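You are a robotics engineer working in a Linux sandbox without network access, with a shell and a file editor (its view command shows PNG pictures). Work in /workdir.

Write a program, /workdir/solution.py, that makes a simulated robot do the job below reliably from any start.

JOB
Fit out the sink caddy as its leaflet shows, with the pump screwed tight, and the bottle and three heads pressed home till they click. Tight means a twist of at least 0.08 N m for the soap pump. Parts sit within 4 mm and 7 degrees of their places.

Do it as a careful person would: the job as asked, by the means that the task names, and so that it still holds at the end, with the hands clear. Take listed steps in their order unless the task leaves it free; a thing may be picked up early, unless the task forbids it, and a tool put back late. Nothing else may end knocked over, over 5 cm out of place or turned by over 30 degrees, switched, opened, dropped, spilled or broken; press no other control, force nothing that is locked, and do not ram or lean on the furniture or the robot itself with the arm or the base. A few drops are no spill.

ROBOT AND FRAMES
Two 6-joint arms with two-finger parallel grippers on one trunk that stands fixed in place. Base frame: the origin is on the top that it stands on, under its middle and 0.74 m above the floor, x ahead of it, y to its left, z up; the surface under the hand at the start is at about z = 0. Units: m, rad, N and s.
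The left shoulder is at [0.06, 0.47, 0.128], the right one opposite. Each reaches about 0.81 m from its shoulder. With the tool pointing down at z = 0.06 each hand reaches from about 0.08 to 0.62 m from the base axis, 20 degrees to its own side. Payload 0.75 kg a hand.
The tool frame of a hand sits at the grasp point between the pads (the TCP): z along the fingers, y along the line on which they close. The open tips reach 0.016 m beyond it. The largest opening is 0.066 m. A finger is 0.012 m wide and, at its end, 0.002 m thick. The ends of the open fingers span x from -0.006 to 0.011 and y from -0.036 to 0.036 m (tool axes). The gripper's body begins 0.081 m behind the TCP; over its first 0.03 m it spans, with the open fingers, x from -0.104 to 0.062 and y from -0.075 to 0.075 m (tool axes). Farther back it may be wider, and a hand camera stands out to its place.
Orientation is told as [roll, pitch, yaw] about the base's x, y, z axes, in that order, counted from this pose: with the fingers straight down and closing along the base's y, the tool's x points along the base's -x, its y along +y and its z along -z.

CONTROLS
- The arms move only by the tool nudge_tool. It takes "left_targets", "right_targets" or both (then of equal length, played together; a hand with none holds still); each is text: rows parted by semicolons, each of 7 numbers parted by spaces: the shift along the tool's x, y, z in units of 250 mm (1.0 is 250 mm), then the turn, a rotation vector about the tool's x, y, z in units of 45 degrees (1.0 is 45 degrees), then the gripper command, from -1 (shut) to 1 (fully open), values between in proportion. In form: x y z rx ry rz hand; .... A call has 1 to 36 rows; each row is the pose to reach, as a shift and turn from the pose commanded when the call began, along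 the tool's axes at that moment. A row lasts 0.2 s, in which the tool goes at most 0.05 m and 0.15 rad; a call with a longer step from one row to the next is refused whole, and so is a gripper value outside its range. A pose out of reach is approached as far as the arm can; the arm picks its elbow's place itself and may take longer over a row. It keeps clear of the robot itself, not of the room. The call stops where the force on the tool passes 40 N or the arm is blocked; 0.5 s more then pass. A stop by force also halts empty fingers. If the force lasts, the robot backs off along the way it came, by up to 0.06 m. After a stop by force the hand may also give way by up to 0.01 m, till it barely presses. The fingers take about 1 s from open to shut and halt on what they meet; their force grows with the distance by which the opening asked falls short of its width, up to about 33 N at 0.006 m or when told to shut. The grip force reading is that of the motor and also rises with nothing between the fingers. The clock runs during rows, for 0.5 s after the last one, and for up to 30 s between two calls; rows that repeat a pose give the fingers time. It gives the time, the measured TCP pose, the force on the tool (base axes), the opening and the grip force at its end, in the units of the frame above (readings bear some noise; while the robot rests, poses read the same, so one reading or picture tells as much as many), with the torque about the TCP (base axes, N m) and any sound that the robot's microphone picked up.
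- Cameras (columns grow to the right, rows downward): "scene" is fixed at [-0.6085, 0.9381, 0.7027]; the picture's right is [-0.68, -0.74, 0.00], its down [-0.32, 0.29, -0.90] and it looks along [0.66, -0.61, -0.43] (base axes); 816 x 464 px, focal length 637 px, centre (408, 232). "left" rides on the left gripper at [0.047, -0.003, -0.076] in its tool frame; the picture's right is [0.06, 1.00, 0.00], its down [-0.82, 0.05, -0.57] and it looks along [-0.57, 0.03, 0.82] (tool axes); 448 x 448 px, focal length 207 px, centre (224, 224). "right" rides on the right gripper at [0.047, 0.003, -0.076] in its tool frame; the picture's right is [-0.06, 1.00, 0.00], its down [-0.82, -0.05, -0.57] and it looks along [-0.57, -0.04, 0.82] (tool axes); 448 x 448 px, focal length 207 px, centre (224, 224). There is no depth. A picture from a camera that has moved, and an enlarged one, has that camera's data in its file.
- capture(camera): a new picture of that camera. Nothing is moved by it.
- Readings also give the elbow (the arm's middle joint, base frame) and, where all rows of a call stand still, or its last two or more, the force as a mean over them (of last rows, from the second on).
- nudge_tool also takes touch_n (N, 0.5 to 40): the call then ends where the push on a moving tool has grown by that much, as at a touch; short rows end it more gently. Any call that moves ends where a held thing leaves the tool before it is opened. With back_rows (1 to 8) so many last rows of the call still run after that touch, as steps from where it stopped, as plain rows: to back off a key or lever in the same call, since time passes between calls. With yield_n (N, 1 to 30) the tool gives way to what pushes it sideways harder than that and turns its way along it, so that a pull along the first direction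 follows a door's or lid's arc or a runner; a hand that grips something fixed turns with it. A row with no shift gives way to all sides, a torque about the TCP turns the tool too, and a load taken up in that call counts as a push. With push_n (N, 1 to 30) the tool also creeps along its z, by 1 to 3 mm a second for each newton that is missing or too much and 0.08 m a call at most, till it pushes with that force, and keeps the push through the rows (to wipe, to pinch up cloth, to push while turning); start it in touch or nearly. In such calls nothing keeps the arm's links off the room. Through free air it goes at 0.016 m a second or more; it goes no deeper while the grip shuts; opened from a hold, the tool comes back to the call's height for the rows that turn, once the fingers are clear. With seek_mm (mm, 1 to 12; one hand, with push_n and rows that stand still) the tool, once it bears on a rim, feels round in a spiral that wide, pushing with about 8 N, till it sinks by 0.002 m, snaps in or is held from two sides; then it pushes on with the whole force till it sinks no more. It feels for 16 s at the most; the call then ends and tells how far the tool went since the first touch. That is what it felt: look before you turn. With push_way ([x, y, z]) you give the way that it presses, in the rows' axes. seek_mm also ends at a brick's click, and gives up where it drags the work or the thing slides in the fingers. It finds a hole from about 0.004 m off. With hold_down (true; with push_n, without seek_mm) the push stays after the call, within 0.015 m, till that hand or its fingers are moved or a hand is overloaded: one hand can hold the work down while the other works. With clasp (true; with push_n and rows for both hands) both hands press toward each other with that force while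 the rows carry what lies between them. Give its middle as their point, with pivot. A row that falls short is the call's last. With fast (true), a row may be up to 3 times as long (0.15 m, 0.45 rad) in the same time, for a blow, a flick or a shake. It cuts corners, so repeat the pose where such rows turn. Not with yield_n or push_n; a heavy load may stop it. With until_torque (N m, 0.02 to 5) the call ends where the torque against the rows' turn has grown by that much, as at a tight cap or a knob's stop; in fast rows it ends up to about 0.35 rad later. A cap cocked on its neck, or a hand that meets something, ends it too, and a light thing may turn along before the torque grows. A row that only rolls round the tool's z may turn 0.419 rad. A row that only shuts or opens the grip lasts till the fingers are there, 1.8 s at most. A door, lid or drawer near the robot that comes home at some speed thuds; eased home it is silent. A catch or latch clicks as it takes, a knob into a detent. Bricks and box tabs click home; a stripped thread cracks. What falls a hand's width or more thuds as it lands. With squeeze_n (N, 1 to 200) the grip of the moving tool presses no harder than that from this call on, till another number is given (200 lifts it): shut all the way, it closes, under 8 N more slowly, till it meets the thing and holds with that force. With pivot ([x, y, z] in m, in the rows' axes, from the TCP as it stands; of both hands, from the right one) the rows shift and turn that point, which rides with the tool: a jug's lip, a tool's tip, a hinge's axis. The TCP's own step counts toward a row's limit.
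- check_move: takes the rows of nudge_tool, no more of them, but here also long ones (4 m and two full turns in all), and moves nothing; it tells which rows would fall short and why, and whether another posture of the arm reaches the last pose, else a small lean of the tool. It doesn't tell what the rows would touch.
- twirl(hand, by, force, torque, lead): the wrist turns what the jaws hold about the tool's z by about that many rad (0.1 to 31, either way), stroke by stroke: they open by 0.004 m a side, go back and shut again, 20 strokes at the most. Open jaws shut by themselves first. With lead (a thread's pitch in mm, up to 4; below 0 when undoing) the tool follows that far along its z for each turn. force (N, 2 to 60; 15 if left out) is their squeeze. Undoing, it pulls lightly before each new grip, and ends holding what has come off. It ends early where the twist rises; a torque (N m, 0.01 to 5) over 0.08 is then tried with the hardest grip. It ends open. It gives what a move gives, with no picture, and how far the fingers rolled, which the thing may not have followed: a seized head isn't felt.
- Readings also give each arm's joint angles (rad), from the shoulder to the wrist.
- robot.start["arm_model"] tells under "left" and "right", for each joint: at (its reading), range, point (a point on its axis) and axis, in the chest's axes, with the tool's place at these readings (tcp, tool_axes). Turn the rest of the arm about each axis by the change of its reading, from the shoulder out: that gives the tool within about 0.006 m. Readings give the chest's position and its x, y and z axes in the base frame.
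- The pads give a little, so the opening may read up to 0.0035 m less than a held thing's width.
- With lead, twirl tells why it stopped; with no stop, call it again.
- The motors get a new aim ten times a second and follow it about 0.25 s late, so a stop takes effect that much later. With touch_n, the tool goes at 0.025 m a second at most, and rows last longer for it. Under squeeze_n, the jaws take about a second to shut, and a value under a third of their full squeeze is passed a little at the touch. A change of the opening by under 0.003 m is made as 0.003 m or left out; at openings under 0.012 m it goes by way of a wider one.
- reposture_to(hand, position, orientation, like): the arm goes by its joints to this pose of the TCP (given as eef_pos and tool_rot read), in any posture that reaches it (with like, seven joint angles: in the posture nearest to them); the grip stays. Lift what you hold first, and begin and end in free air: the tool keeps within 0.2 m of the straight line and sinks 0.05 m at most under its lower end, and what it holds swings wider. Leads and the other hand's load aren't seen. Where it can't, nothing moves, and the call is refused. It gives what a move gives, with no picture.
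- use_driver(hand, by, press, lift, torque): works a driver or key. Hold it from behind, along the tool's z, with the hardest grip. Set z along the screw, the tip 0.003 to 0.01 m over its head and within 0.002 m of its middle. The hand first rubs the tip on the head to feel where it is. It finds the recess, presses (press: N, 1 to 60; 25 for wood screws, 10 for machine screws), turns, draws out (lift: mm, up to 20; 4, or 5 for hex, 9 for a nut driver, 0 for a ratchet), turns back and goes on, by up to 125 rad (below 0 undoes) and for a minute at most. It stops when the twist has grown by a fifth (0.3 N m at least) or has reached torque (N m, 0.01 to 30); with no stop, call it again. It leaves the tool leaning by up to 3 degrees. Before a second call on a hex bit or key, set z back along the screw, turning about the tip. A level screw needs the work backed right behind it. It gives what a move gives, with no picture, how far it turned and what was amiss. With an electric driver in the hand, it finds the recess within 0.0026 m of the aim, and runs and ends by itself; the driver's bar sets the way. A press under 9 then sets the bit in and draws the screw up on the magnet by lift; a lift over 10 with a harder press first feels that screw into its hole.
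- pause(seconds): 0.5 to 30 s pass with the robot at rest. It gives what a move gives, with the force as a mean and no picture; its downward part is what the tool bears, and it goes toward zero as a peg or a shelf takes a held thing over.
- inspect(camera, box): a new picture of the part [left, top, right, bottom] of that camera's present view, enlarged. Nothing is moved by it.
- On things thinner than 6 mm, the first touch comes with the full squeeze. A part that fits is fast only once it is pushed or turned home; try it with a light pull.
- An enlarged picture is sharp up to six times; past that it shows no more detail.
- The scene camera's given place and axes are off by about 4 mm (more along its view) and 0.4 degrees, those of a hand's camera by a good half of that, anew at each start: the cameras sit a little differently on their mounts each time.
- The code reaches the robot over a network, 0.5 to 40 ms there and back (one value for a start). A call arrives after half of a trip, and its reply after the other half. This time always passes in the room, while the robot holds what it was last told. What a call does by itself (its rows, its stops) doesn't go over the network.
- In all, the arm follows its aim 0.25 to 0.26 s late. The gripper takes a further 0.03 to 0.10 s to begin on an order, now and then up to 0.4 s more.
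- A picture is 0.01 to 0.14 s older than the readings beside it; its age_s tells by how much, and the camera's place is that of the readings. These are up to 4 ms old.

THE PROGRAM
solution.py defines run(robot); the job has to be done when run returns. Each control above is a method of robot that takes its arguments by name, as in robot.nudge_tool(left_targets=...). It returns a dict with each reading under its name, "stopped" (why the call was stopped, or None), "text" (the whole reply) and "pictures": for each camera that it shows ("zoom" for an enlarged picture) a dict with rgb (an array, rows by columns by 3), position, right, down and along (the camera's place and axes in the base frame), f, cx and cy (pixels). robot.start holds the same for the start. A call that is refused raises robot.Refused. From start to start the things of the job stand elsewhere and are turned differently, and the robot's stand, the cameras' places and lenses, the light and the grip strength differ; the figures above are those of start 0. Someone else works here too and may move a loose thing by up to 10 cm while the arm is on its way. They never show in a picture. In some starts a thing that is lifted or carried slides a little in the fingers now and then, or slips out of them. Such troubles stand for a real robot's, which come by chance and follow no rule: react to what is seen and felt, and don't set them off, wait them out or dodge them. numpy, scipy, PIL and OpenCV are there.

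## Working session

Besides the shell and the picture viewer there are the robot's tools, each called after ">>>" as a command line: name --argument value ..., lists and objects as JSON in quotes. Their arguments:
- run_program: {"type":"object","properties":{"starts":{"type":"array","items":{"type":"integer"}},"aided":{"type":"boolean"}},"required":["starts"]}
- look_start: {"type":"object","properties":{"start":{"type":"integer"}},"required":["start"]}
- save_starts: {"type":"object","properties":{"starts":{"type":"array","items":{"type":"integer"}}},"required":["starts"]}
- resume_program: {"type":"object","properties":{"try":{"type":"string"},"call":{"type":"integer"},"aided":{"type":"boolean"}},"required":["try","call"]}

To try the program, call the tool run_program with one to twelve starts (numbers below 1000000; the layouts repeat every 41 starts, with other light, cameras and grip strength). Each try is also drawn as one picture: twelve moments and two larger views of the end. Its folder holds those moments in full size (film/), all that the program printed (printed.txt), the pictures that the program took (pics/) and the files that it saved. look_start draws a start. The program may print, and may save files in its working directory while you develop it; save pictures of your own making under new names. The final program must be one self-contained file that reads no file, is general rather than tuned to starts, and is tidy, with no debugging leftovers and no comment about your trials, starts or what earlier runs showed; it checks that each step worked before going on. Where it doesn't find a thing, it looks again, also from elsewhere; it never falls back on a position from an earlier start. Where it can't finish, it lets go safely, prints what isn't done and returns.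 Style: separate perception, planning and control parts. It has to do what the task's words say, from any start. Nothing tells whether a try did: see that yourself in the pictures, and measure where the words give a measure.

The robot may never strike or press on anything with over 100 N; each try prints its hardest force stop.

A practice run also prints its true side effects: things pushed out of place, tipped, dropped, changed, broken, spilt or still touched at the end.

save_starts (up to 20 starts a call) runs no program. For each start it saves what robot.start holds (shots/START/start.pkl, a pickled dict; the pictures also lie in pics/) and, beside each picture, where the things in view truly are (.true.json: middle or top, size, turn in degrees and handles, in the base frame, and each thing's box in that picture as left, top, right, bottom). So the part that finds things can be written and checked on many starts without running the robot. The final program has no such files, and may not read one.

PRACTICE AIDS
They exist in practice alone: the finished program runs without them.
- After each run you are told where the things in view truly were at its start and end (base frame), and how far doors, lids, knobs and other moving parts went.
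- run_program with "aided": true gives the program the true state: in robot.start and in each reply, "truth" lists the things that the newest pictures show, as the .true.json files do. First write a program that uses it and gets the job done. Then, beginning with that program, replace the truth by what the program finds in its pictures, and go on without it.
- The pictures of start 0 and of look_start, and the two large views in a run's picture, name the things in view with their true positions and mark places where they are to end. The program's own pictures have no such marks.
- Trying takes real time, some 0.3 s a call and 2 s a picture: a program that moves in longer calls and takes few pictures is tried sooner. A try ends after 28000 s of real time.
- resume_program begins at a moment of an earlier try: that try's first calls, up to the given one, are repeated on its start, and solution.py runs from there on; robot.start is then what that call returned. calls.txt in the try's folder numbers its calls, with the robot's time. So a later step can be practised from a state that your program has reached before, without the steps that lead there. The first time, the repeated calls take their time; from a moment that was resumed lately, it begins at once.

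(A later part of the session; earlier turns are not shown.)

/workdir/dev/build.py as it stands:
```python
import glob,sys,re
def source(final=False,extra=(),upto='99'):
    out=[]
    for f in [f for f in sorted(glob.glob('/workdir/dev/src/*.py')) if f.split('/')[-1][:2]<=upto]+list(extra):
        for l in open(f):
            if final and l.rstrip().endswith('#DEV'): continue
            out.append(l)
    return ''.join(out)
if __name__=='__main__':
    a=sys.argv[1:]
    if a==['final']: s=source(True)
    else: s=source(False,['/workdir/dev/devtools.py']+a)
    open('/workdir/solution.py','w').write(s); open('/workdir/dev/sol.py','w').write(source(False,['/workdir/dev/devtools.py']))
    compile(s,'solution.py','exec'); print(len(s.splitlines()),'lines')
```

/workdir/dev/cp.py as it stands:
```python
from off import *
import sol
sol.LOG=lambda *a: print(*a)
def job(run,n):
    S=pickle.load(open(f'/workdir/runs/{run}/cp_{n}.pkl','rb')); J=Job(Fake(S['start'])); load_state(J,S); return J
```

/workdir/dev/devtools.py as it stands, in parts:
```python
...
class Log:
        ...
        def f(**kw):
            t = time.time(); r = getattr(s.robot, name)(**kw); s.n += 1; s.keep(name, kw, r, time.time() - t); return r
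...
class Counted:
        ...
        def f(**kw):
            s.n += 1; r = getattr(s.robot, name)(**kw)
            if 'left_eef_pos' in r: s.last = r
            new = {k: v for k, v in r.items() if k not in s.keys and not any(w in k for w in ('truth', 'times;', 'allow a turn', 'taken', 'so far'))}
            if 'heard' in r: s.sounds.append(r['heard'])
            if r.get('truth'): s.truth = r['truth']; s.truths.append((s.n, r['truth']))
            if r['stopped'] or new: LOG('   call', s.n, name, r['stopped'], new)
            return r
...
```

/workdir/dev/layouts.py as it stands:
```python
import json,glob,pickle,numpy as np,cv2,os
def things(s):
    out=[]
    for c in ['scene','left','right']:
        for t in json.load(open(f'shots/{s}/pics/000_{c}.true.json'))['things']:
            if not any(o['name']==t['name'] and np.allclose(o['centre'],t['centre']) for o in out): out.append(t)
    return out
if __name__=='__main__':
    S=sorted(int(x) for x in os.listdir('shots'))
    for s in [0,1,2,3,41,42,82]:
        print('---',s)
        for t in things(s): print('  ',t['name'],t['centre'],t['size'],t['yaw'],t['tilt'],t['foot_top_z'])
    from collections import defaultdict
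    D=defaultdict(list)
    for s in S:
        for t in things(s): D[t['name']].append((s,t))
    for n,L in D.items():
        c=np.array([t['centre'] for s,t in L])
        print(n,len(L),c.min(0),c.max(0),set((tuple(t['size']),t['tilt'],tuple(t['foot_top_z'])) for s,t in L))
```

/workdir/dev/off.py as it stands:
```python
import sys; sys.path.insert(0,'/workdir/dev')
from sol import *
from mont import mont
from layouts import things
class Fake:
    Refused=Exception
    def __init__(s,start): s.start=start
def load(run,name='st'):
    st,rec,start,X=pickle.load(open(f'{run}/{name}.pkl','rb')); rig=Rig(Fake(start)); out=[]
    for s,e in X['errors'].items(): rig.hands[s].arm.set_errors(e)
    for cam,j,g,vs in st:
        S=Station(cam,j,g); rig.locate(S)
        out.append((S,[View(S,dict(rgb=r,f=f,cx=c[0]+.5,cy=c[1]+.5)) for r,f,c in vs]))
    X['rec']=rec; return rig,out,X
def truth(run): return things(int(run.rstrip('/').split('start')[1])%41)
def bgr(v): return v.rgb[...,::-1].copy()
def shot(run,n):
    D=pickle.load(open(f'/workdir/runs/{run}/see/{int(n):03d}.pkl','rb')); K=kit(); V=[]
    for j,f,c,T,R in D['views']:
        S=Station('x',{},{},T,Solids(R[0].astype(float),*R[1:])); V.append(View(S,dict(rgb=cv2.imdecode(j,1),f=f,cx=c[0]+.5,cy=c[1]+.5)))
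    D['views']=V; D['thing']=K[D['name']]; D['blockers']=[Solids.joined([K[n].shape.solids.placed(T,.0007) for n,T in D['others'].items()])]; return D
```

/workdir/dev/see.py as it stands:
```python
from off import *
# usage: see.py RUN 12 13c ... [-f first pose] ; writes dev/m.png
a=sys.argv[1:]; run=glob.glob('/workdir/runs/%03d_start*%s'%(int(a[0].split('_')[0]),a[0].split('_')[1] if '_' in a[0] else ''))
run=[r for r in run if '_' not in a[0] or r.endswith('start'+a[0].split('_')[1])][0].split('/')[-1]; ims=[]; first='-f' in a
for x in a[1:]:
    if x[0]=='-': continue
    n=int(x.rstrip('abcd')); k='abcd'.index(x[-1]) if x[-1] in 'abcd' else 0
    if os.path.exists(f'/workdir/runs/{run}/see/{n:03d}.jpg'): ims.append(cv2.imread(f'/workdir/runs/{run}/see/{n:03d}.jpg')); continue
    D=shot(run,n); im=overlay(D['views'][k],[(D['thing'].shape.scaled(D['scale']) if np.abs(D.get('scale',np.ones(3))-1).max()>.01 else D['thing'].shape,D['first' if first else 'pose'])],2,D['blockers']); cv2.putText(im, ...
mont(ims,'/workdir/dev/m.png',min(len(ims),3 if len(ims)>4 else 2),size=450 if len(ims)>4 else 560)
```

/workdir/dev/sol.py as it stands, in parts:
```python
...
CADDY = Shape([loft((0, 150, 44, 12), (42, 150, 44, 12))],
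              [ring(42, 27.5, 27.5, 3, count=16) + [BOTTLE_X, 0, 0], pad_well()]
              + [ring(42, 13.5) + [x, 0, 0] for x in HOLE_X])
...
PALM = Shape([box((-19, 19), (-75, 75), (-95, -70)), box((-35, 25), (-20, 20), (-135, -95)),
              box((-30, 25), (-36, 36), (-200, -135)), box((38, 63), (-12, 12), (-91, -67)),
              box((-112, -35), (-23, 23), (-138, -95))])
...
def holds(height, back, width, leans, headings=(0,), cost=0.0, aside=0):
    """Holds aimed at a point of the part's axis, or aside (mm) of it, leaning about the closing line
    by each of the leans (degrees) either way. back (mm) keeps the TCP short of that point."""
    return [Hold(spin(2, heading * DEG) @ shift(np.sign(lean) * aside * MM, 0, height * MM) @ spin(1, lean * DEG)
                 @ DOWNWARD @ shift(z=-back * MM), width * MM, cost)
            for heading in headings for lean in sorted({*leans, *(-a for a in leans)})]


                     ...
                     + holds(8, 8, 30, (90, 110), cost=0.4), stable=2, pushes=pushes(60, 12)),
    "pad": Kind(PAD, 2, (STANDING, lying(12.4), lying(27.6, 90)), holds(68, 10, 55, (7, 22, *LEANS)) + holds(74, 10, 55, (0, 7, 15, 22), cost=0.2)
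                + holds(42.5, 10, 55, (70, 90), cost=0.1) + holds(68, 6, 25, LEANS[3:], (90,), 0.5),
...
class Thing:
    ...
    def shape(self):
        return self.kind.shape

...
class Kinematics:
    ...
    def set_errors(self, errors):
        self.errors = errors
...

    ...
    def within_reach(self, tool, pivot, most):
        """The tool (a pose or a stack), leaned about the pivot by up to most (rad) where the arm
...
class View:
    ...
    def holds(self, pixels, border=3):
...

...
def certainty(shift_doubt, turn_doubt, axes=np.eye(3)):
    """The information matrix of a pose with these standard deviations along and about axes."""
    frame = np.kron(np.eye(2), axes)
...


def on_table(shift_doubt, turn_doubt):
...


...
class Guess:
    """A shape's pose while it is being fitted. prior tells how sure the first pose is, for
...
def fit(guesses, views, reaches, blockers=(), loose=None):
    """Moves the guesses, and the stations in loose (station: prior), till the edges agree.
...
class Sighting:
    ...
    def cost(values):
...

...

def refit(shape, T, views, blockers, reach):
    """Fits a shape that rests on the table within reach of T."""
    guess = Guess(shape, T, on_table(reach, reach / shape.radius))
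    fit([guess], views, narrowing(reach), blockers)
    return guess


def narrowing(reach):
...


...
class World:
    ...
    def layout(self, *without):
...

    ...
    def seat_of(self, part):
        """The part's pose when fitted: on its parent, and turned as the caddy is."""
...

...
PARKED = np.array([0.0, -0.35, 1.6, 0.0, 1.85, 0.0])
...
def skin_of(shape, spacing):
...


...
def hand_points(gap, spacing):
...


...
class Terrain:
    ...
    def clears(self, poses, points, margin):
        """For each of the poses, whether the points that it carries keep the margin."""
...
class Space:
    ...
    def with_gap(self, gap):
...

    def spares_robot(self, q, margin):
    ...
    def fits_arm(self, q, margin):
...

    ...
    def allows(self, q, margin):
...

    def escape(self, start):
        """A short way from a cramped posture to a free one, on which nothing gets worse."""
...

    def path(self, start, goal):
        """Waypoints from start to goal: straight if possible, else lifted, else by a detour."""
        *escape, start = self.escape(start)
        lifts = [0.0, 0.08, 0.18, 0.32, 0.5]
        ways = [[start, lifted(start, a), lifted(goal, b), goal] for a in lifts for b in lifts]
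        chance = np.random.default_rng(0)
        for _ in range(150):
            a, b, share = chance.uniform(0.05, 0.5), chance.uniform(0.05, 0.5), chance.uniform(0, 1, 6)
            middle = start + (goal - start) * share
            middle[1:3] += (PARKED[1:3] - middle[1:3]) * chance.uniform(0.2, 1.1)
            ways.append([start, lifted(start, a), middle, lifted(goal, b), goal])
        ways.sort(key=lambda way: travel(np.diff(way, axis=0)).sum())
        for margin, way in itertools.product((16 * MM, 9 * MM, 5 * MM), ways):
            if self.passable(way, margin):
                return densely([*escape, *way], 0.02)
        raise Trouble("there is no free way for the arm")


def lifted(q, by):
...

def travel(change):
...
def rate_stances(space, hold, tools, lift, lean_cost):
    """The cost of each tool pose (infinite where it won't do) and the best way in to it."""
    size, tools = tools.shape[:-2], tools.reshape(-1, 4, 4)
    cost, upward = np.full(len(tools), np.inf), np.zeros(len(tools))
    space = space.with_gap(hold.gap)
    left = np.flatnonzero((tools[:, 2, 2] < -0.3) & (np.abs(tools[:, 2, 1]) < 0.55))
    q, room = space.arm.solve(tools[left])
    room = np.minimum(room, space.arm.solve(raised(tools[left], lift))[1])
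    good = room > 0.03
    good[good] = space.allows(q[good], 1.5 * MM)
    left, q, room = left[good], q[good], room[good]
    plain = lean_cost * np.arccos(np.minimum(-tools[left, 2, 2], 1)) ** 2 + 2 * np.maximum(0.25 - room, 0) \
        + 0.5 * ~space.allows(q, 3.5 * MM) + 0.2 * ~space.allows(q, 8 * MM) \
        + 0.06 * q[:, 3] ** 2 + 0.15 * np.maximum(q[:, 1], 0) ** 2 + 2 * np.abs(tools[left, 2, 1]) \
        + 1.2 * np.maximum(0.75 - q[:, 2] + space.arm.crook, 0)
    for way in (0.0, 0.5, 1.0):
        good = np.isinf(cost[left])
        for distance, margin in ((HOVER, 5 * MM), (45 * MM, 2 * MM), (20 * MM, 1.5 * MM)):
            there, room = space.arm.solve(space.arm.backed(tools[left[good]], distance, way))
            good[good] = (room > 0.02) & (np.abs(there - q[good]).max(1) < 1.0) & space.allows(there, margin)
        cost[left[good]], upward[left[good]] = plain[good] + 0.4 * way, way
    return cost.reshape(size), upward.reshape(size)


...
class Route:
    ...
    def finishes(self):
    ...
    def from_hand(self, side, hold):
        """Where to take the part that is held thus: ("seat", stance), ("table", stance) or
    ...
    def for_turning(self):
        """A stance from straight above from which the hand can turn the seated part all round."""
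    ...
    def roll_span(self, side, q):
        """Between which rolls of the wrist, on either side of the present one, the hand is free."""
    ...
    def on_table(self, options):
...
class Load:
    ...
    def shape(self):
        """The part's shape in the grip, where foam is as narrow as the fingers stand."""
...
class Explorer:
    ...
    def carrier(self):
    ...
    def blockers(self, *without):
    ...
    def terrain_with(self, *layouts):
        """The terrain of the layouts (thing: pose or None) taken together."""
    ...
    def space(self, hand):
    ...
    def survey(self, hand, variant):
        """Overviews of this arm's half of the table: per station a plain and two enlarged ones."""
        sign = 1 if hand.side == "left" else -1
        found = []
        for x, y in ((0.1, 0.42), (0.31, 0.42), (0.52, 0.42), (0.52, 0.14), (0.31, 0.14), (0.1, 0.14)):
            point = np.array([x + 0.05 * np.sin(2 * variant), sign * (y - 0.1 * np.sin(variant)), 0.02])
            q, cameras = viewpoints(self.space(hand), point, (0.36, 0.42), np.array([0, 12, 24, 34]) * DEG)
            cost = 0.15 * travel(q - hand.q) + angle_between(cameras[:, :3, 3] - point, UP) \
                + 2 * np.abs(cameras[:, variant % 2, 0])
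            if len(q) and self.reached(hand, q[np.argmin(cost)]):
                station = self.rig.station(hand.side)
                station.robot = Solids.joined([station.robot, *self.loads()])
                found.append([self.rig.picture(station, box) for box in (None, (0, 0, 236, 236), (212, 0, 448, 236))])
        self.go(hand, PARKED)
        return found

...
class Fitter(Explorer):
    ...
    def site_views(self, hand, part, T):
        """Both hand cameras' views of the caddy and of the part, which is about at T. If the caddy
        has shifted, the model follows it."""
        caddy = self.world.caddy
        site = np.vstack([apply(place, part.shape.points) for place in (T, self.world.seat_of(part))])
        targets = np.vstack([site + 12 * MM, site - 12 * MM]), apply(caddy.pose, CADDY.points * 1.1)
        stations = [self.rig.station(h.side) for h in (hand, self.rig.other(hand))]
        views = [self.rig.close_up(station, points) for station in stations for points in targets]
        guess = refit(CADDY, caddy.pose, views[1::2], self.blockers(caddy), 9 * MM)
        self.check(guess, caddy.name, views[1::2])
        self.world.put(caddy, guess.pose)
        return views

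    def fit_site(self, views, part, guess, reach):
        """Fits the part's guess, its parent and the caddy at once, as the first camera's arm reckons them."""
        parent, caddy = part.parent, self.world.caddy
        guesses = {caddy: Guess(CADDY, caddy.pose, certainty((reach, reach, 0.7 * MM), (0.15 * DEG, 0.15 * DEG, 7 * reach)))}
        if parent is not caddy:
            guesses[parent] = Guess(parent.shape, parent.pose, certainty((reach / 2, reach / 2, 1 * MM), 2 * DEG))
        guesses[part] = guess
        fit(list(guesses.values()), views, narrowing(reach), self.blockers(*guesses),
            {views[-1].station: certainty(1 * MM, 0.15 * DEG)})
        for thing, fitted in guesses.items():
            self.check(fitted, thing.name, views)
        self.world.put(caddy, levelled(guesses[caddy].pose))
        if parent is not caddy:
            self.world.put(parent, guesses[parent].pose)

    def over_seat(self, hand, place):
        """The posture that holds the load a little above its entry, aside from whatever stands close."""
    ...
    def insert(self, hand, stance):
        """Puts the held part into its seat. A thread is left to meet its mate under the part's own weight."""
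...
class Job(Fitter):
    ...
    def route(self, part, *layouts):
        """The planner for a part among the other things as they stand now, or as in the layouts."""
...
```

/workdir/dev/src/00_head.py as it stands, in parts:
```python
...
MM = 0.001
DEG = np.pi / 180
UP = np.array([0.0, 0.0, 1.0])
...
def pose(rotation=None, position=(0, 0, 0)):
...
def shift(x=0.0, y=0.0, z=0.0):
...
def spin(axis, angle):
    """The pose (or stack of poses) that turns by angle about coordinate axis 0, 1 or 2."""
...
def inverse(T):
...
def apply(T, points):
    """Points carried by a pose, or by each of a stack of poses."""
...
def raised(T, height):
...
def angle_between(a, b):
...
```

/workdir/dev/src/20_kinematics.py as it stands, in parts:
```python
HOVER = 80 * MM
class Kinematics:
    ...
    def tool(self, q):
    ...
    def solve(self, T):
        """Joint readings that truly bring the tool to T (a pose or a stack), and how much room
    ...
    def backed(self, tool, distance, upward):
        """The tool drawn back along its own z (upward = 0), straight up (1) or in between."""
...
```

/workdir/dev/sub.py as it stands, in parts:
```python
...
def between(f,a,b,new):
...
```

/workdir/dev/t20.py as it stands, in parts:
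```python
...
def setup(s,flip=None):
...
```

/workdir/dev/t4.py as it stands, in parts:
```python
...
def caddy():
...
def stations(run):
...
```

```bash
cd /workdir/dev && cat > t35.py <<'E'
from cp import *
J=job(sys.argv[1],int(sys.argv[2])); p=J.world.things[sys.argv[3]]; R=J.route(p)
for t in J.world.parts:
    if t.fitted: print(t.name,(apply(inverse(J.world.caddy.pose)@t.pose,t.shape.centre)*1e3).round(1), np.degrees(angle_between(t.pose[:3,2],UP)).round(1))
for side,h in R.options:
  for S in p.kind.symmetries:
    T=R.seat@S@h.tool; sp=R.spaces[side].with_gap(h.gap)
    if T[2,2]>-0.8: continue
    q,room=sp.arm.solve(T[None]); r2=sp.arm.solve(raised(T[None],p.entry-2*MM))[1]
    if room[0]<-0.1: continue
    L=inverse(J.world.caddy.pose)@T; tool=sp.arm.tool(q)
    print(side,(L[:3,3]*1e3).round(),L[:3,2].round(2),'x',L[0,0].round(1),'room',room.round(2),r2.round(2),'robot',sp.spares_robot(q,1.5*MM),'fingers',sp.terrain.clears(tool,hand_points(sp.gap,6*MM),1.5*MM),'palm',sp.terrain.clears(tool,skin_of(PALM,14*MM),6*MM),'arm',sp.fits_arm(q,1.5*MM),
      [ [int(sp.allows(sp.arm.solve(sp.arm.backed(T[None],d,w))[0],m)[0]) for d,m in ((HOVER,5*MM),(45*MM,2*MM),(20*MM,1.5*MM))] for w in (0,.5,1)], sp.arm.solve(sp.arm.backed(T[None],HOVER,0))[1].round(2))
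E
python3 t35.py 060_start12 875 "red pad"; sed -n 1,158p src/20_kinematics.py | grep -n "def backed" -B2 -A28; grep -n "^HOVER" src/*
```

```text
first divider [-39.9   0.6  38. ] 0.7
second divider [-4.4  2.6 39.2] 2.1
bottle [-114.2    0.2   57.6] 1.5
pump [-113.     0.3   82.3] 1.6
pump head [-100.4    0.2  132.8] 1.1
dish handle [62.6 -0.6 63.4] 0.3
cup handle [118.6  -0.7  72.8] 0.5
dish head [ 62.8  -1.  126.9] 0.4
cup head [118.1  -1.1 155. ] 1.1
blue pad [-56.3   0.1  52.5] 1.3
yellow pad [-20.1  -0.3  52.3] 0.4
left [18. -0. 87.] [-0.5   0.   -0.87] x 0.9 room [0.56] [0.59] robot [ True] fingers [ True] palm [False] arm [ True] [[1, 0, 0], [0, 0, 0], [1, 0, 0]] [0.71]
left [17. -0. 87.] [-0.37  0.   -0.93] x 0.9 room [0.49] [0.42] robot [ True] fingers [ True] palm [False] arm [ True] [[1, 0, 0], [1, 0, 0], [1, 0, 0]] [0.53]
left [16.  0. 88.] [-0.26  0.   -0.97] x 1.0 room [0.38] [0.16] robot [ True] fingers [ True] palm [False] arm [ True] [[1, 0, 0], [1, 0, 0], [1, 0, 0]] [0.24]
left [14.  0. 88.] [-0.12  0.   -0.99] x 1.0 room [0.03] [-0.2] robot [ True] fingers [ True] palm [False] arm [ True] [[1, 1, 1], [1, 1, 1], [1, 1, 1]] [0.12]
left [14.  0. 88.] [-0.12  0.   -0.99] x -1.0 room [0.03] [-0.2] robot [ True] fingers [ True] palm [False] arm [ True] [[1, 1, 0], [1, 1, 0], [1, 1, 0]] [0.12]
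left [16.  0. 88.] [-0.26  0.   -0.97] x -1.0 room [0.38] [0.16] robot [ True] fingers [ True] palm [False] arm [ True] [[1, 1, 0], [1, 1, 0], [1, 1, 0]] [0.24]
left [17. -0. 87.] [-0.37  0.   -0.93] x -0.9 room [0.49] [0.42] robot [ True] fingers [ True] palm [False] arm [ True] [[1, 0, 0], [1, 1, 0], [1, 0, 0]] [0.53]
left [18. -0. 87.] [-0.5   0.   -0.87] x -0.9 room [0.56] [0.59] robot [ True] fingers [ True] palm [False] arm [ True] [[1, 0, 0], [1, 0, 0], [1, 0, 0]] [0.71]
left [17. -0. 93.] [-0.37  0.   -0.93] x 0.9 room [0.49] [0.39] robot [ True] fingers [ True] palm [False] arm [ True] [[1, 0, 0], [1, 0, 0], [1, 0, 0]] [0.51]
left [16.  0. 94.] [-0.26  0.   -0.97] x 1.0 room [0.37] [0.11] robot [ True] fingers [ True] palm [False] arm [ True] [[1, 0, 0], [1, 0, 0], [1, 0, 0]] [0.21]
left [14.  0. 94.] [-0.12  0.   -0.99] x 1.0 room [-0.02] [-0.2] robot [ True] fingers [ True] palm [False] arm [ True] [[1, 1, 0], [1, 1, 1], [1, 1, 1]] [0.12]
left [14.  0. 94.] [-0.12  0.   -0.99] x -1.0 room [-0.02] [-0.2] robot [ True] fingers [ True] palm [False] arm [ True] [[1, 1, 1], [1, 1, 0], [1, 1, 0]] [0.12]
left [16.  0. 94.] [-0.26  0.   -0.97] x -1.0 room [0.37] [0.11] robot [ True] fingers [ True] palm [False] arm [ True] [[1, 1, 0], [1, 1, 0], [1, 1, 0]] [0.21]
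left [17. -0. 93.] [-0.37  0.   -0.93] x -0.9 room [0.49] [0.39] robot [ True] fingers [ True] palm [False] arm [ True] [[1, 1, 0], [1, 1, 0], [1, 1, 0]] [0.51]
right [ 8.  0. 87.] [ 0.5  -0.   -0.87] x -0.9 room [0.54] [0.57] robot [ True] fingers [ True] palm [False] arm [ True] [[1, 1, 0], [1, 1, 0], [1, 1, 0]] [0.7]
right [ 9.  0. 87.] [ 0.37  0.   -0.93] x -0.9 room [0.46] [0.36] robot [ True] fingers [ True] palm [False] arm [ True] [[1, 1, 0], [1, 1, 0], [1, 1, 0]] [0.5]
right [10.  0. 88.] [ 0.26  0.   -0.97] x -1.0 room [0.31] [0.02] robot [ True] fingers [ True] palm [False] arm [ True] [[1, 1, 1], [1, 1, 1], [1, 1, 1]] [0.16]
right [10.  0. 88.] [ 0.26 -0.   -0.97] x 1.0 room [0.31] [0.02] robot [ True] fingers [ True] palm [ True] arm [ True] [[1, 1, 1], [1, 1, 1], [1, 1, 1]] [0.16]
right [ 9.  0. 87.] [ 0.37 -0.   -0.93] x 0.9 room [0.46] [0.36] robot [ True] fingers [ True] palm [False] arm [ True] [[1, 1, 1], [1, 1, 1], [1, 1, 1]] [0.5]
right [ 8.  0. 87.] [ 0.5  -0.   -0.87] x 0.9 room [0.54] [0.57] robot [ True] fingers [ True] palm [False] arm [ True] [[1, 1, 0], [1, 1, 0], [1, 1, 0]] [0.7]
right [ 9.  0. 93.] [ 0.37  0.   -0.93] x -0.9 room [0.47] [0.33] robot [ True] fingers [ True] palm [False] arm [ True] [[1, 1, 1], [1, 1, 1], [1, 1, 1]] [0.47]
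right [10.  0. 94.] [ 0.26  0.   -0.97] x -1.0 room [0.29] [-0.06] robot [ True] fingers [ True] palm [False] arm [ True] [[1, 1, 1], [1, 1, 1], [1, 1, 1]] [0.11]
right [10.  0. 94.] [ 0.26 -0.   -0.97] x 1.0 room [0.29] [-0.06] robot [ True] fingers [ True] palm [ True] arm [ True] [[1, 1, 1], [1, 1, 1], [1, 1, 1]] [0.11]
right [ 9.  0. 93.] [ 0.37 -0.   -0.93] x 0.9 room [0.47] [0.33] robot [ True] fingers [ True] palm [False] arm [ True] [[1, 1, 1], [1, 1, 1], [1, 1, 1]] [0.47]
104-        return leaned
105-
106:    def backed(self, tool, distance, upward):
107-        """The tool drawn back along its own z (upward = 0), straight up (1) or in between."""
108-        moved = tool.copy()
109-        moved[..., :3, 3] += distance * unit(upward * UP - (1 - upward) * tool[..., :3, 2])
110-        return self.within_reach(moved, moved[..., :3, 3], 0.3 * distance / HOVER)
111-
112-    def reach(self, poses, near=None, step=0.6):
113-        """Joint readings for a stack of poses that are to be passed in turn, starting from near."""
114-        q, room = self.solve(poses)
115-        if room.min() < -0.03 or np.abs(np.diff(q, axis=0, prepend=q[:1] if near is None else near[None])).max() > step:
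116-            raise Trouble("a pose is out of the arm's reach")
117-        return q
118-
119-    def joints(self, reading, side):
120-        """The joint readings, refined with the finer reading of the tool's pose."""
121-        q = np.delete(reading[side + "_joint angles"], 2)
122-        miss = twist_between(self.told_tool(q), read_pose(reading, side))
123-        weights = np.array([1e4, 1e4, 1e4, 2e3, 2e3, 2e3])
124-        J = self.jacobian(q) * weights[:, None]
125-        return q + np.linalg.solve(J.T @ J + np.eye(6) * 3e5, J.T @ (miss * weights))
126-
127-
128-def read_pose(reading, side):
129-    roll, pitch, yaw = reading[side + "_tool_rot"]
130-    return shift(*reading[side + "_eef_pos"]) @ spin(2, yaw) @ spin(1, pitch) @ spin(0, roll) @ DOWNWARD
131-
132-
133-def camera_pose(picture):
134-    u, _, v = np.linalg.svd(np.c_[picture["right"], picture["down"], picture["along"]])
src/20_kinematics.py:3:HOVER = 80 * MM
```

```bash
cd /workdir/dev && sed -n 60,105p src/20_kinematics.py; cat t20.py | head -60; cat planall.sh; python3 - <<'E'
from layouts import things
for s in range(41):
    T={t['name']:t for t in things(s)}; c=T['sink caddy']; print(s,c['centre'][:2],c['yaw'],T['caddy leaflet']['centre'][:2],end=' | ' if s%3<2 else '\n')
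E
```

```text
    def droop(self, q):
        """How far each joint sags off its command, and how far friction lets it lag either way."""
        upper, fore, _, tool = self.links(q)
        ways, origins = self.axes(q)
        masses = ((0.8, apply(upper, 0.2 * UP), 2), (0.75, apply(fore, 0.17 * UP), 3),
                  (0.9, apply(tool, [-0.012, 0, -0.12]), 6))
        torque = sum(np.sum(ways * np.cross(point[..., None, :] - origins, -9.81 * mass * UP), -1)
                     * (np.arange(6) < borne) for mass, point, borne in masses)
        return (torque * [0, 2.5, 2.2, 13, 5, 0] * 1e-3,
                (np.abs(torque) * [0, 1.3, 1.8, 0, 0, 0] + [2.2, 3.0, 0.6, 3.5, 3.5, 3.0]) * 1e-3)

    def solve(self, T):
        """Joint readings that truly bring the tool to T (a pose or a stack), and how much room
        (rad) is left to the nearest limit or singular posture; negative if out of reach."""
        T = inverse(self.base) @ T
        wrist = T[..., :3, 3] - self.hand * T[..., :3, 2]
        heading = np.arctan2(wrist[..., 1], wrist[..., 0])
        cosine = (length(wrist) ** 2 - self.upper ** 2 - self.fore ** 2) / (2 * self.upper * self.fore)
        bend = np.arccos(np.clip(cosine, -1, 1))
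        out = length(wrist[..., :2])
        lean = np.arctan2(out, wrist[..., 2]) \
            - np.arctan2(self.fore * np.sin(bend), self.upper + self.fore * np.cos(bend))
        M = spin(1, -lean - bend) @ spin(2, -heading) @ T
        s = self.sign
        q = np.stack([s * heading, lean - self.crook, bend + self.crook,
                      s * np.arctan2(M[..., 1, 2], M[..., 0, 2]), np.arccos(np.clip(M[..., 2, 2], -1, 1)),
                      s * np.arctan2(M[..., 2, 1], -M[..., 2, 0])], -1) - self.offsets
        room = np.minimum(q - self.limits[0], self.limits[1] - q).min(-1)
        awkward = np.minimum.reduce([bend - 0.2, q[..., 4] - 0.25, 2.3 - np.abs(q[..., 3]),
                                     2.0 - np.abs(heading), 5 * (out - 0.12), lean + 0.45])
        return q, np.minimum(room, awkward)

    def within_reach(self, tool, pivot, most):
        """The tool (a pose or a stack), leaned about the pivot by up to most (rad) where the arm
        would otherwise be stretched."""
        wrist = tool[..., :3, 3] - self.hand * tool[..., :3, 2]
        out = wrist - self.base[:3, 3]
        axis = np.cross(unit(out), wrist - pivot)
        lean = np.clip((length(out) - 0.988 * (self.upper + self.fore)) / (length(axis) + 1e-6), 0, most)
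        leaned = tool.copy()
        if np.any(lean):
            leaned[..., :3, 3] -= pivot
            leaned[..., :3, :] = Rotation.from_rotvec(unit(axis) * lean[..., None]).as_matrix() @ leaned[..., :3, :]
            leaned[..., :3, 3] += pivot
        return leaned

from off import *
import sol
sol.LOG=lambda *a:None
def setup(s,flip=None):
    start=pickle.load(open(f'/workdir/shots/{s}/start.pkl','rb')); job=Job(Counted(Fake(start))); W=job.world; P=true_poses(things(s)); rng=np.random.default_rng(s)
    W.edges=(-0.66,0.7)
    for n,T in P.items():
        if n in('pump','bottle','cup head') and (rng.random()<.5 if flip is None else flip): c=apply(T,W.things[n].shape.centre); T=shift(*c)@spin(2,np.pi)@shift(*-c)@T
        W.things[n].pose=T
        if 'divider' in n: W.things[n].rider_of=W.block
    for h in job.hands: h.q=PARKED
    return job
lean=lambda st:'%s%d'%(st.side[0],np.degrees(np.arccos(min(1,-st.tool[2,2]))))+("'" if st.upward else '')+('!' if st.cost>1.3 else '')
def sim(s,flip=None,until=None):
    job=setup(s,flip); W=job.world; out=[]; t0=time.time()
    if W.caddy.pose is None: return print(s,'no caddy')
    for p in W.loose():
        o=job.in_the_way(p)
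        if o:
            later=job.route(o,W.layout(o),W.planned(o)); now=job.route(o,W.layout(o))
            try: i,st=later.aside(now.options,now.starts.cost[0]); o.pose=st.place; print(s,'ASIDE',o.name,'for',p.name,lean(now.starts.stance(0,i)),lean(st))
            except Trouble: print(s,'ASIDE FAIL',o.name)
    for p in W.parts:
        if p.name==until: return job
        seat=W.seat_of(p); txt=''
        if p.pose is None: p.pose=seat; out.append('?'); continue
        try:
            held=None
            for k in range(8):
                if held is None: st=job.route(p).from_rest(); txt+=lean(st); held=(st.side,st.hold); p.pose=p.rider_of=None
                what,st=job.route(p).from_hand(*held)
                if what=='seat': txt+='>'+lean(st); break
                if what=='table': txt+='>'+lean(st)+'_'; p.pose=st.place; held=None
                else: txt+='>'+lean(st[0])+'='+lean(st[1]); held=(st[1].side,st[1].hold)
            p.pose=seat; p.rider_of=p.parent
            if p.name=='pump': txt+=' T'; txt+=lean(job.route(p).for_turning())
        except Trouble as e: txt+='FAIL'
        p.pose=seat; p.rider_of=p.parent; out.append(txt)
    print(s,'%.0fs'%(time.time()-t0),' | '.join(out),flush=True)
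if __name__=='__main__':
    fl={'0':False,'1':True}.get(os.environ.get('FLIP'))
    for s in map(int,sys.argv[1:]): sim(s,fl)
cd /workdir
(FLIP=0 python3 dev/t20.py $(seq 0 40) > /tmp/a.txt 2>&1 & FLIP=1 python3 dev/t20.py $(seq 0 40) > /tmp/b.txt 2>&1; wait)
for f in a b; do echo $f; grep -i "error" /tmp/$f.txt; grep FAIL /tmp/$f.txt | awk -F'|' '{split($1,a," "); printf "%s:",a[1]; for(i=1;i<=NF;i++) if($i~/FAIL/) printf " [%d]%s",i,$i; print ""}'; doneTraceback (most recent call last):
  File "<stdin>", line 3, in <module>
  File "/workdir/dev/layouts.py", line 5, in things
    for t in json.load(open(f'shots/{s}/pics/000_{c}.true.json'))['things']:
                       ~~~~^^^^^^^^^^^^^^^^^^^^^^^^^^^^^^^^^^^^^
FileNotFoundError: [Errno 2] No such file or directory: 'shots/0/pics/000_scene.true.json'
```

```bash
cd /workdir && sed -i "s#open(f'shots/#open(f'/workdir/shots/#" dev/layouts.py && cat > dev/t36.py <<'E'
from t20 import *
ERR=[pickle.load(open(f,'rb'))[3]['errors'] for f in sorted(glob.glob('/workdir/runs/06*/st1.pkl'))[:10]]
def trial(s,k,far):
    rng=np.random.default_rng(s*100+k); job=setup(s); W=job.world
    for h in job.hands: h.arm.set_errors(ERR[rng.integers(len(ERR))][h.side])
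    if W.caddy.pose is None: return
    base=W.caddy.pose
    for p in W.parts: p.pose=None
    if W.block.pose is not None or 1: ter=job.terrain_with(W.layout(W.caddy))
    for _ in range(30):
        a=rng.uniform(0,6.3); r=rng.uniform(.04,.1)*far; T=shift(r*np.cos(a),r*np.sin(a))@base@spin(2,far*rng.uniform(-10,10)*DEG)
        if not far or ter.clears(raised(T,.012)[None],skin_of(CADDY,14*MM),10*MM)[0]: break
    else: return
    W.caddy.pose=T; bad=[]
    for p in W.parts:
        R=job.route(p); c=R.finishes.cost.min(); p.pose=W.seat_of(p); p.rider_of=p.parent
        if not np.isfinite(c): bad.append(p.name)
        if p.name=='pump':
            try: R=job.route(p); st=R.for_turning(); R.roll_span(st.side,job.rig.hands[st.side].arm.solve(st.tool)[0])
            except Trouble: bad.append('TURN')
    if bad: print(s,far,(T[:2,3]*1e3).round(),round(np.degrees(np.arctan2(T[1,0],T[0,0]))),bad,flush=True)
    return 1
far=int(sys.argv[1]); n=0
for s in range(41):
    for k in range(int(sys.argv[2])): n+=trial(s,k,far) or 0
print('trials',n)
E
cd dev; time (python3 t36.py 0 2 > /tmp/a.txt & python3 t36.py 1 2 > /tmp/b.txt; wait); cat /tmp/a.txt /tmp/b.txt; cd ..; python3 - <<'E'
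import sys; sys.path.insert(0,'dev')
from layouts import things
for s in range(41):
    T={t['name']:t for t in things(s)}; c=T.get('sink caddy'); print(s,c and (c['centre'][:2],c['yaw']),end=' | ' if s%4<3 else '\n')
E
```

```text
trials 82
7 1 [ 436. -124.] -79 ['TURN']
28 1 [ 397. -143.] -107 ['TURN']
trials 82
0 ([0.373, 0.043], -85.0) | 1 ([0.327, -0.105], -89.0) | 2 ([0.341, 0.05], 118.0) | 3 ([0.316, 0.123], -90.0)
4 ([0.244, 0.101], 90.0) | 5 ([0.383, -0.07], -107.0) | 6 ([0.326, 0.086], -89.0) | 7 ([0.352, -0.1], -89.0)
8 ([0.408, 0.01], 89.0) | 9 ([0.301, 0.01], -91.0) | 10 ([0.353, -0.015], 86.0) | 11 ([0.334, -0.068], -84.0)
12 ([0.441, -0.013], 88.0) | 13 ([0.34, -0.05], -90.0) | 14 ([0.404, 0.05], -77.0) | 15 ([0.261, -0.009], -173.0)
16 ([0.273, -0.062], 89.0) | 17 ([0.296, 0.065], 98.0) | 18 ([0.335, -0.086], -91.0) | 19 ([0.382, -0.029], -75.0)
20 ([0.266, -0.151], -176.0) | 21 ([0.289, 0.086], -91.0) | 22 ([0.34, -0.1], -90.0) | 23 ([0.419, -0.032], 97.0)
24 ([0.418, -0.086], 98.0) | 25 ([0.361, 0.007], 86.0) | 26 ([0.139, 0.266], -16.0) | 27 ([0.259, -0.225], 0.0)
28 ([0.386, -0.056], -110.0) | 29 ([0.299, -0.067], -92.0) | 30 ([0.345, -0.055], -80.0) | 31 ([0.325, -0.107], -95.0)
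32 ([0.279, -0.095], -97.0) | 33 ([0.341, -0.079], -98.0) | 34 ([0.301, -0.044], -82.0) | 35 ([0.389, -0.149], 76.0)
36 ([0.305, -0.132], 92.0) | 37 ([0.29, 0.05], -90.0) | 38 ([0.34, 0.0], -90.0) | 39 ([0.24, 0.094], 84.0)
40 ([0.303, -0.062], 90.0) | 
real	6m6.602s
user	11m56.490s
sys	0m1.937s
```

```bash
cd /workdir && cat > /tmp/e.py <<'E'
import sys; sys.path.insert(0,'dev'); from sub import *
sub('55_regrasp','''    room = np.minimum(room, space.arm.solve(raised(tools[left], lift))[1])
    good = room > 0.03
''','''    above = raised(tools[left], lift)
    good = np.minimum(room, space.arm.solve(space.arm.within_reach(above, above[:, :3, 3], 3 * DEG))[1]) > 0.03
    room = np.minimum(room, space.arm.solve(above)[1])
''')
sub('15_parts','holds(74, 10, 55, (0, 7, 15, 22), cost=0.2)','holds(74, 10, 55, (0, 7, 12, 18, 24), cost=0.2)')
E
python3 /tmp/e.py; python3 dev/build.py; grep -h "confirm caddy" runs/060*/log.txt | awk '{print $3}' | sort -n | head -20 | xargs; grep -h "] caddy sup" runs/060*/log.txt | awk '{print $4}' | sort -n | head -30 | xargs; sed -n 584,601p runs/060_start12/log.txt; rm -f dev/m.png; python3 dev/see.py 60_16 147a 147b 160 161
```

```text
2832 lines
0.0 0.0 0.0 0.0 0.09 0.45 0.85 0.86 0.86 0.86 0.87 0.87 0.87 0.88 0.88 0.89 0.89 0.89 0.89 0.9
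0.53 0.56 0.75 0.77 0.77 0.78 0.78 0.78 0.79 0.79 0.80 0.80 0.80 0.81 0.81 0.81 0.81 0.82 0.82 0.82 0.82 0.82 0.82 0.83 0.83 0.83 0.83 0.83 0.83 0.84
TROUBLE 1113 no way was found to bring the red pad to its place
   confirm caddy 0.0 0 0.7
   confirm caddy 0.0 0 0.7
   confirm caddy 0.0 0 0.3
   confirm caddy 0.09 1.74 -0.76
   confirm caddy 0.0 0 0.32
   confirm caddy 0.45 0.56 0.44
TROUBLE 1174 the caddy was not found again
   confirm caddy 0.94 3.93 0.6
   confirm leaflet 0.0 0 0.93
   confirm block 0.81 2.96 0.9
   confirm red pad 0.73 0.75 0.66
   seek leaflet None
   confirm caddy 0.92 8.83 0.56
   confirm block 0.84 6.16 0.9
   confirm red pad 0.84 2.0 0.66
      candidate leaflet [[623.98 -34.12 132.5 ]] -90 0.85 1.0
   seek leaflet [623.98 -34.12 132.5 ]
```

View /workdir/dev/m.png

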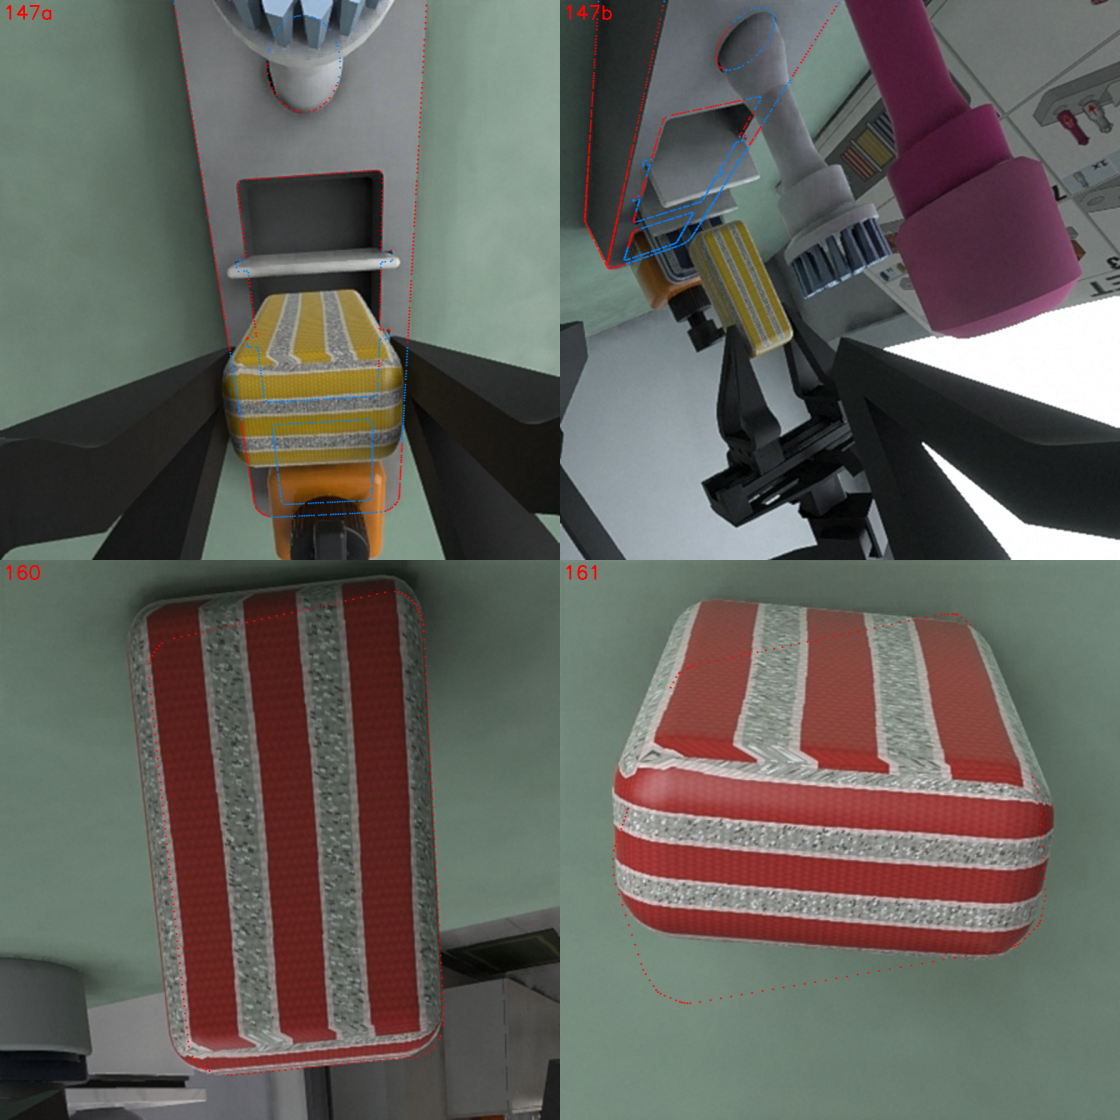

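```bash
cd /workdir/dev && cat > t37.py <<'E'
from cp import *
J=job('060_start17',821); h=J.carrier(); p=h.load.part
purpose,st=J.route(p).from_hand(h.side,h.load.hold); goal=J.over_seat(h,st.place); sp=J.space(h)
print(h.q,goal,h.tool[:3,3]*1e3,h.arm.tool(goal)[:3,3]*1e3)
for nm,q in (('start',h.q),('goal',goal)):
    for m in (2,4,5,9,16): print(nm,m,[f(q[None],m*MM)[0] for f in (sp.spares_robot,sp.fits_hand,sp.fits_arm)])
for b in (0.02,0.04,0.08,0.12,0.18,.32): q=lifted(goal,b); print(b,[[int(f(q[None],m*MM)[0]) for f in (sp.spares_robot,sp.fits_hand,sp.fits_arm)] for m in (4,5,9)])
E
python3 t37.py; sed -n '/CHECKPOINT picked 821/,+22p' ../runs/060_start17/log.txt | cut -c1-140
```

```text
   route blue pad seat 0.06
[ 0.73 -0.31  2.33  0.07  1.23 -2.4 ] [ 1.06  0.49  1.11  0.04  1.43 -0.33] [211.74 314.72 103.24] [307.67  13.84 159.05]
start 2 [np.True_, np.True_, np.True_]
start 4 [np.True_, np.True_, np.True_]
start 5 [np.True_, np.True_, np.True_]
start 9 [np.True_, np.True_, np.True_]
start 16 [np.True_, np.True_, np.True_]
goal 2 [np.True_, np.True_, np.True_]
goal 4 [np.True_, np.True_, np.True_]
goal 5 [np.True_, np.True_, np.True_]
goal 9 [np.True_, np.False_, np.True_]
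goal 16 [np.True_, np.False_, np.True_]
0.02 [[1, 1, 1], [1, 1, 1], [1, 0, 1]]
0.04 [[1, 0, 1], [1, 0, 1], [1, 0, 1]]
0.08 [[1, 0, 1], [1, 0, 1], [1, 0, 1]]
0.12 [[1, 1, 1], [1, 1, 1], [1, 1, 1]]
0.18 [[1, 1, 1], [1, 1, 1], [1, 1, 1]]
0.32 [[1, 1, 1], [1, 1, 1], [1, 1, 1]]
CHECKPOINT picked 821 t 1157.4 cpu 92
   route blue pad seat 0.06
   seat left lean 7 up 0.0 cost 0.06 [305.32   7.47  87.93]
TROUBLE 821 there is no free way for the arm
   confirm caddy 0.9 3.17 0.64
   confirm leaflet 0.68 0.8 0.88
   confirm block 0.81 2.03 0.93
   confirm yellow pad 0.96 0.45 0.68
   confirm red pad 0.78 0.53 0.56
CHECKPOINT blue pad 882 t 1227.2 cpu 96
   route blue pad seat 0.56
   seat left lean 7 up 0.0 cost 0.06 [305.7   7.8  87.9]
  [125] blue pad in the hand sup 0.97 seen 266 moved [-0.4  0.6 -5.9] mm [1.4 0.7 0.3] deg
  [126] caddy sup 0.85 seen 1379 moved [ 0.3 -0.5  0. ] mm [-0.  0. -0.] deg
  [127] caddy sup 0.90 seen 2262 moved [-0.2  0.8  0.2] mm [0. 0. 0.] deg
  [128] blue pad sup 0.96 seen 889 moved [-0.1  0.6  0.5] mm [-0.5 -0.1 -1.8] deg
   at 4.0 [-0.15 -0.31 59.65] [ 1.6 -2.4  0. ]
   at 0.0 [ 0.06 -0.12 55.75] [ 2.2 -4.6  0.1]
   at -3.0 [-0.56  0.53 50.86] [ 2.8 -3.8  0.9]
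   bear 2.0 [-1.06  1.38 42.75] [-0.2 -1.   0.4] 0.0368
   bear 2.0 [ 1.44  0.5  35.37] [ 0.9 -1.3  0.1] 0.0368
   bear 2.0 [-0.2   0.77 26.98] [-1.6  3.  -0.4] 0.0368
   bear 2.0 [ 0.06 -0.4  19.38] [-1.5  1.9 -0.2] 0.0368
```

```bash
cd /workdir && cat > /tmp/e.py <<'E'
import sys; sys.path.insert(0,'dev'); from sub import *
between('50_space','    def path(self','        ways.sort(','''    def exits(self, q):
        """Postures to go by on leaving or reaching q: lifted by the shoulder, or straight up."""
        tools = np.array([raised(self.arm.tool(q), height) for height in (0.04, 0.09)])
        above, room = self.arm.solve(self.arm.within_reach(tools, tools[:, :3, 3], 0.3))
        return [lifted(q, by) for by in (0.0, 0.08, 0.18, 0.32, 0.5)] + list(above[(room > 0) & (travel(above - q) < 1)])

    def path(self, start, goal):
        """Waypoints from start to goal: straight if possible, else lifted, else by a detour."""
        *escape, start = self.escape(start)
        firsts, lasts = self.exits(start), self.exits(goal)
        ways = [[start, first, last, goal] for first in firsts for last in lasts]
        chance = np.random.default_rng(0)
        for _ in range(150):
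            middle = start + (goal - start) * chance.uniform(0, 1, 6)
            middle[1:3] += (PARKED[1:3] - middle[1:3]) * chance.uniform(0.2, 1.1)
            ways.append([start, chance.choice(firsts[1:]), middle, chance.choice(lasts[1:]), goal])
''')
sub('40_detection','''def refit(shape, T, views, blockers, reach):
    """Fits a shape that rests on the table within reach of T."""
    guess = Guess(shape, T, on_table(reach, reach / shape.radius))
    fit([guess], views, narrowing(reach), blockers)''','''def refit(shape, T, views, blockers, reach, loose=None):
    """Fits a shape that rests on the table within reach of T."""
    guess = Guess(shape, T, on_table(reach, reach / shape.radius))
    fit([guess], views, narrowing(reach), blockers, loose)''')
sub('85_skills','self.blockers(caddy), 9 * MM)','self.blockers(caddy), 9 * MM, {stations[1]: OTHER_ARM})')
sub('85_skills','''self.blockers(*guesses),
            {views[-1].station: certainty(1 * MM, 0.15 * DEG)})''','''self.blockers(*guesses), {views[-1].station: OTHER_ARM})''')
sub('85_skills','DABS = ','OTHER_ARM = certainty(1 * MM, 0.15 * DEG)\nDABS = ')
sub('80_explore','sign * (y - 0.1 * np.sin(variant))','sign * (y - 0.045 * (variant % 3))')
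E
python3 /tmp/e.py; python3 dev/build.py; cd dev; cat >> t37.py <<'E'
print(len(sp.path(h.q,goal)))
E
python3 t37.py | tail -1; cd ..; sed -n '/CHECKPOINT red pad 879/,+48p' runs/060_start8/log.txt | cut -c1-140; rm -f dev/m.png; python3 dev/see.py 60_8 153 154 155 156
```

```text
2837 lines
128
CHECKPOINT red pad 879 t 1307.1 cpu 89
   route red pad table 3.42
   pick right lean 36 up 0.0 cost 0.66 [186.65 -96.07  32.46]
  [153] red pad sup 0.46 seen 292 moved [1.5 1.9 0. ] mm [-0.   0.  -3.4] deg
TROUBLE 882 the red pad is not where it was expected
   confirm caddy 0.91 5.13 0.6
   confirm leaflet 0.84 0.51 0.89
   confirm block 0.81 1.29 0.93
   confirm red pad 0.76 0.59 0.71
CHECKPOINT red pad 942 t 1376.4 cpu 93
   route red pad table 3.41
   pick right lean 36 up 0.0 cost 0.66 [186.2  -92.13  32.45]
  [154] red pad sup 0.67 seen 204 moved [ 3.1 -0.9 -0. ] mm [-0.  -0.   0.4] deg
   call 946 check_move None {'every row is in reach': ''}
  [155] red pad sup 0.71 seen 200 moved [-0.2  0.7  0. ] mm [ 0.   0.  -0.3] deg
   eased in [-0.48  1.14 -0.04] [-1.1  3.   5.8]
   grasp gap 0.0253
TROUBLE 958 the red pad has slipped out of the fingers
   confirm caddy 0.88 4.66 0.53
   confirm leaflet 0.0 0 0.95
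   confirm block 0.81 1.83 0.96
   seek leaflet None
      candidate red pad [[ 225.08 -101.69   12.4 ]] -121 0.62 0.61
   seek red pad [ 225.08 -101.69   12.4 ]
   confirm caddy 0.89 8.43 0.55
   confirm block 0.81 3.95 0.95
   confirm red pad 0.72 2.13 0.64
   seek leaflet None
CHECKPOINT red pad 1075 t 1531.3 cpu 103
   route red pad table 2.62
   pick right lean 36 up 0.0 cost 0.36 [ 193.88 -104.5    20.49]
  [156] red pad sup 0.99 seen 296 moved [2.  0.2 0. ] mm [ 0.  -0.   0.7] deg
   call 1078 check_move None {'every row is in reach': ''}
  [157] red pad sup 0.98 seen 266 moved [0.3 0.7 0. ] mm [ 0.  -0.   1.2] deg
   eased in [ 0.45 -0.15 -0.33] [ 0.2 -2.1  0.5]
   grasp gap 0.039
  [158] red pad in the hand sup 1.00 seen 134 moved [1.8 0.3 1.2] mm [ 0.1 -0.2  0. ] deg
CHECKPOINT picked 1093 t 1556.4 cpu 106
   route red pad table 2.25
   table right lean 54 up 0.0 cost 0.24 [ 139.05 -272.99   73.88]
  [159] red pad in the hand sup 0.99 seen 142 moved [-0.  0. -0.] mm [ 0.1  0.3 -0. ] deg
   set down miss [-0.36 -0.65  0.97] [-0.8 -1.8  4.8]
  [160] red pad sup 0.99 seen 298 moved [-0.4 -1.1  0. ] mm [-0.   0.  -0.3] deg
   route red pad seat 0.82
   pick right lean 15 up 0.0 cost 0.22 [ 135.86 -278.86   83.66]
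  [161] red pad sup 0.96 seen 150 moved [0.4 0.1 0. ] mm [-0.  -0.   0.3] deg
   call 1106 check_move None {'every row is in reach': ''}
  [162] red pad sup 0.97 seen 152 moved [-0.3 -0.3  0. ] mm [ 0.  -0.  -0.1] deg
   eased in [-0.26 -0.26 -0.89] [-0.7  1.1  1.5]
```

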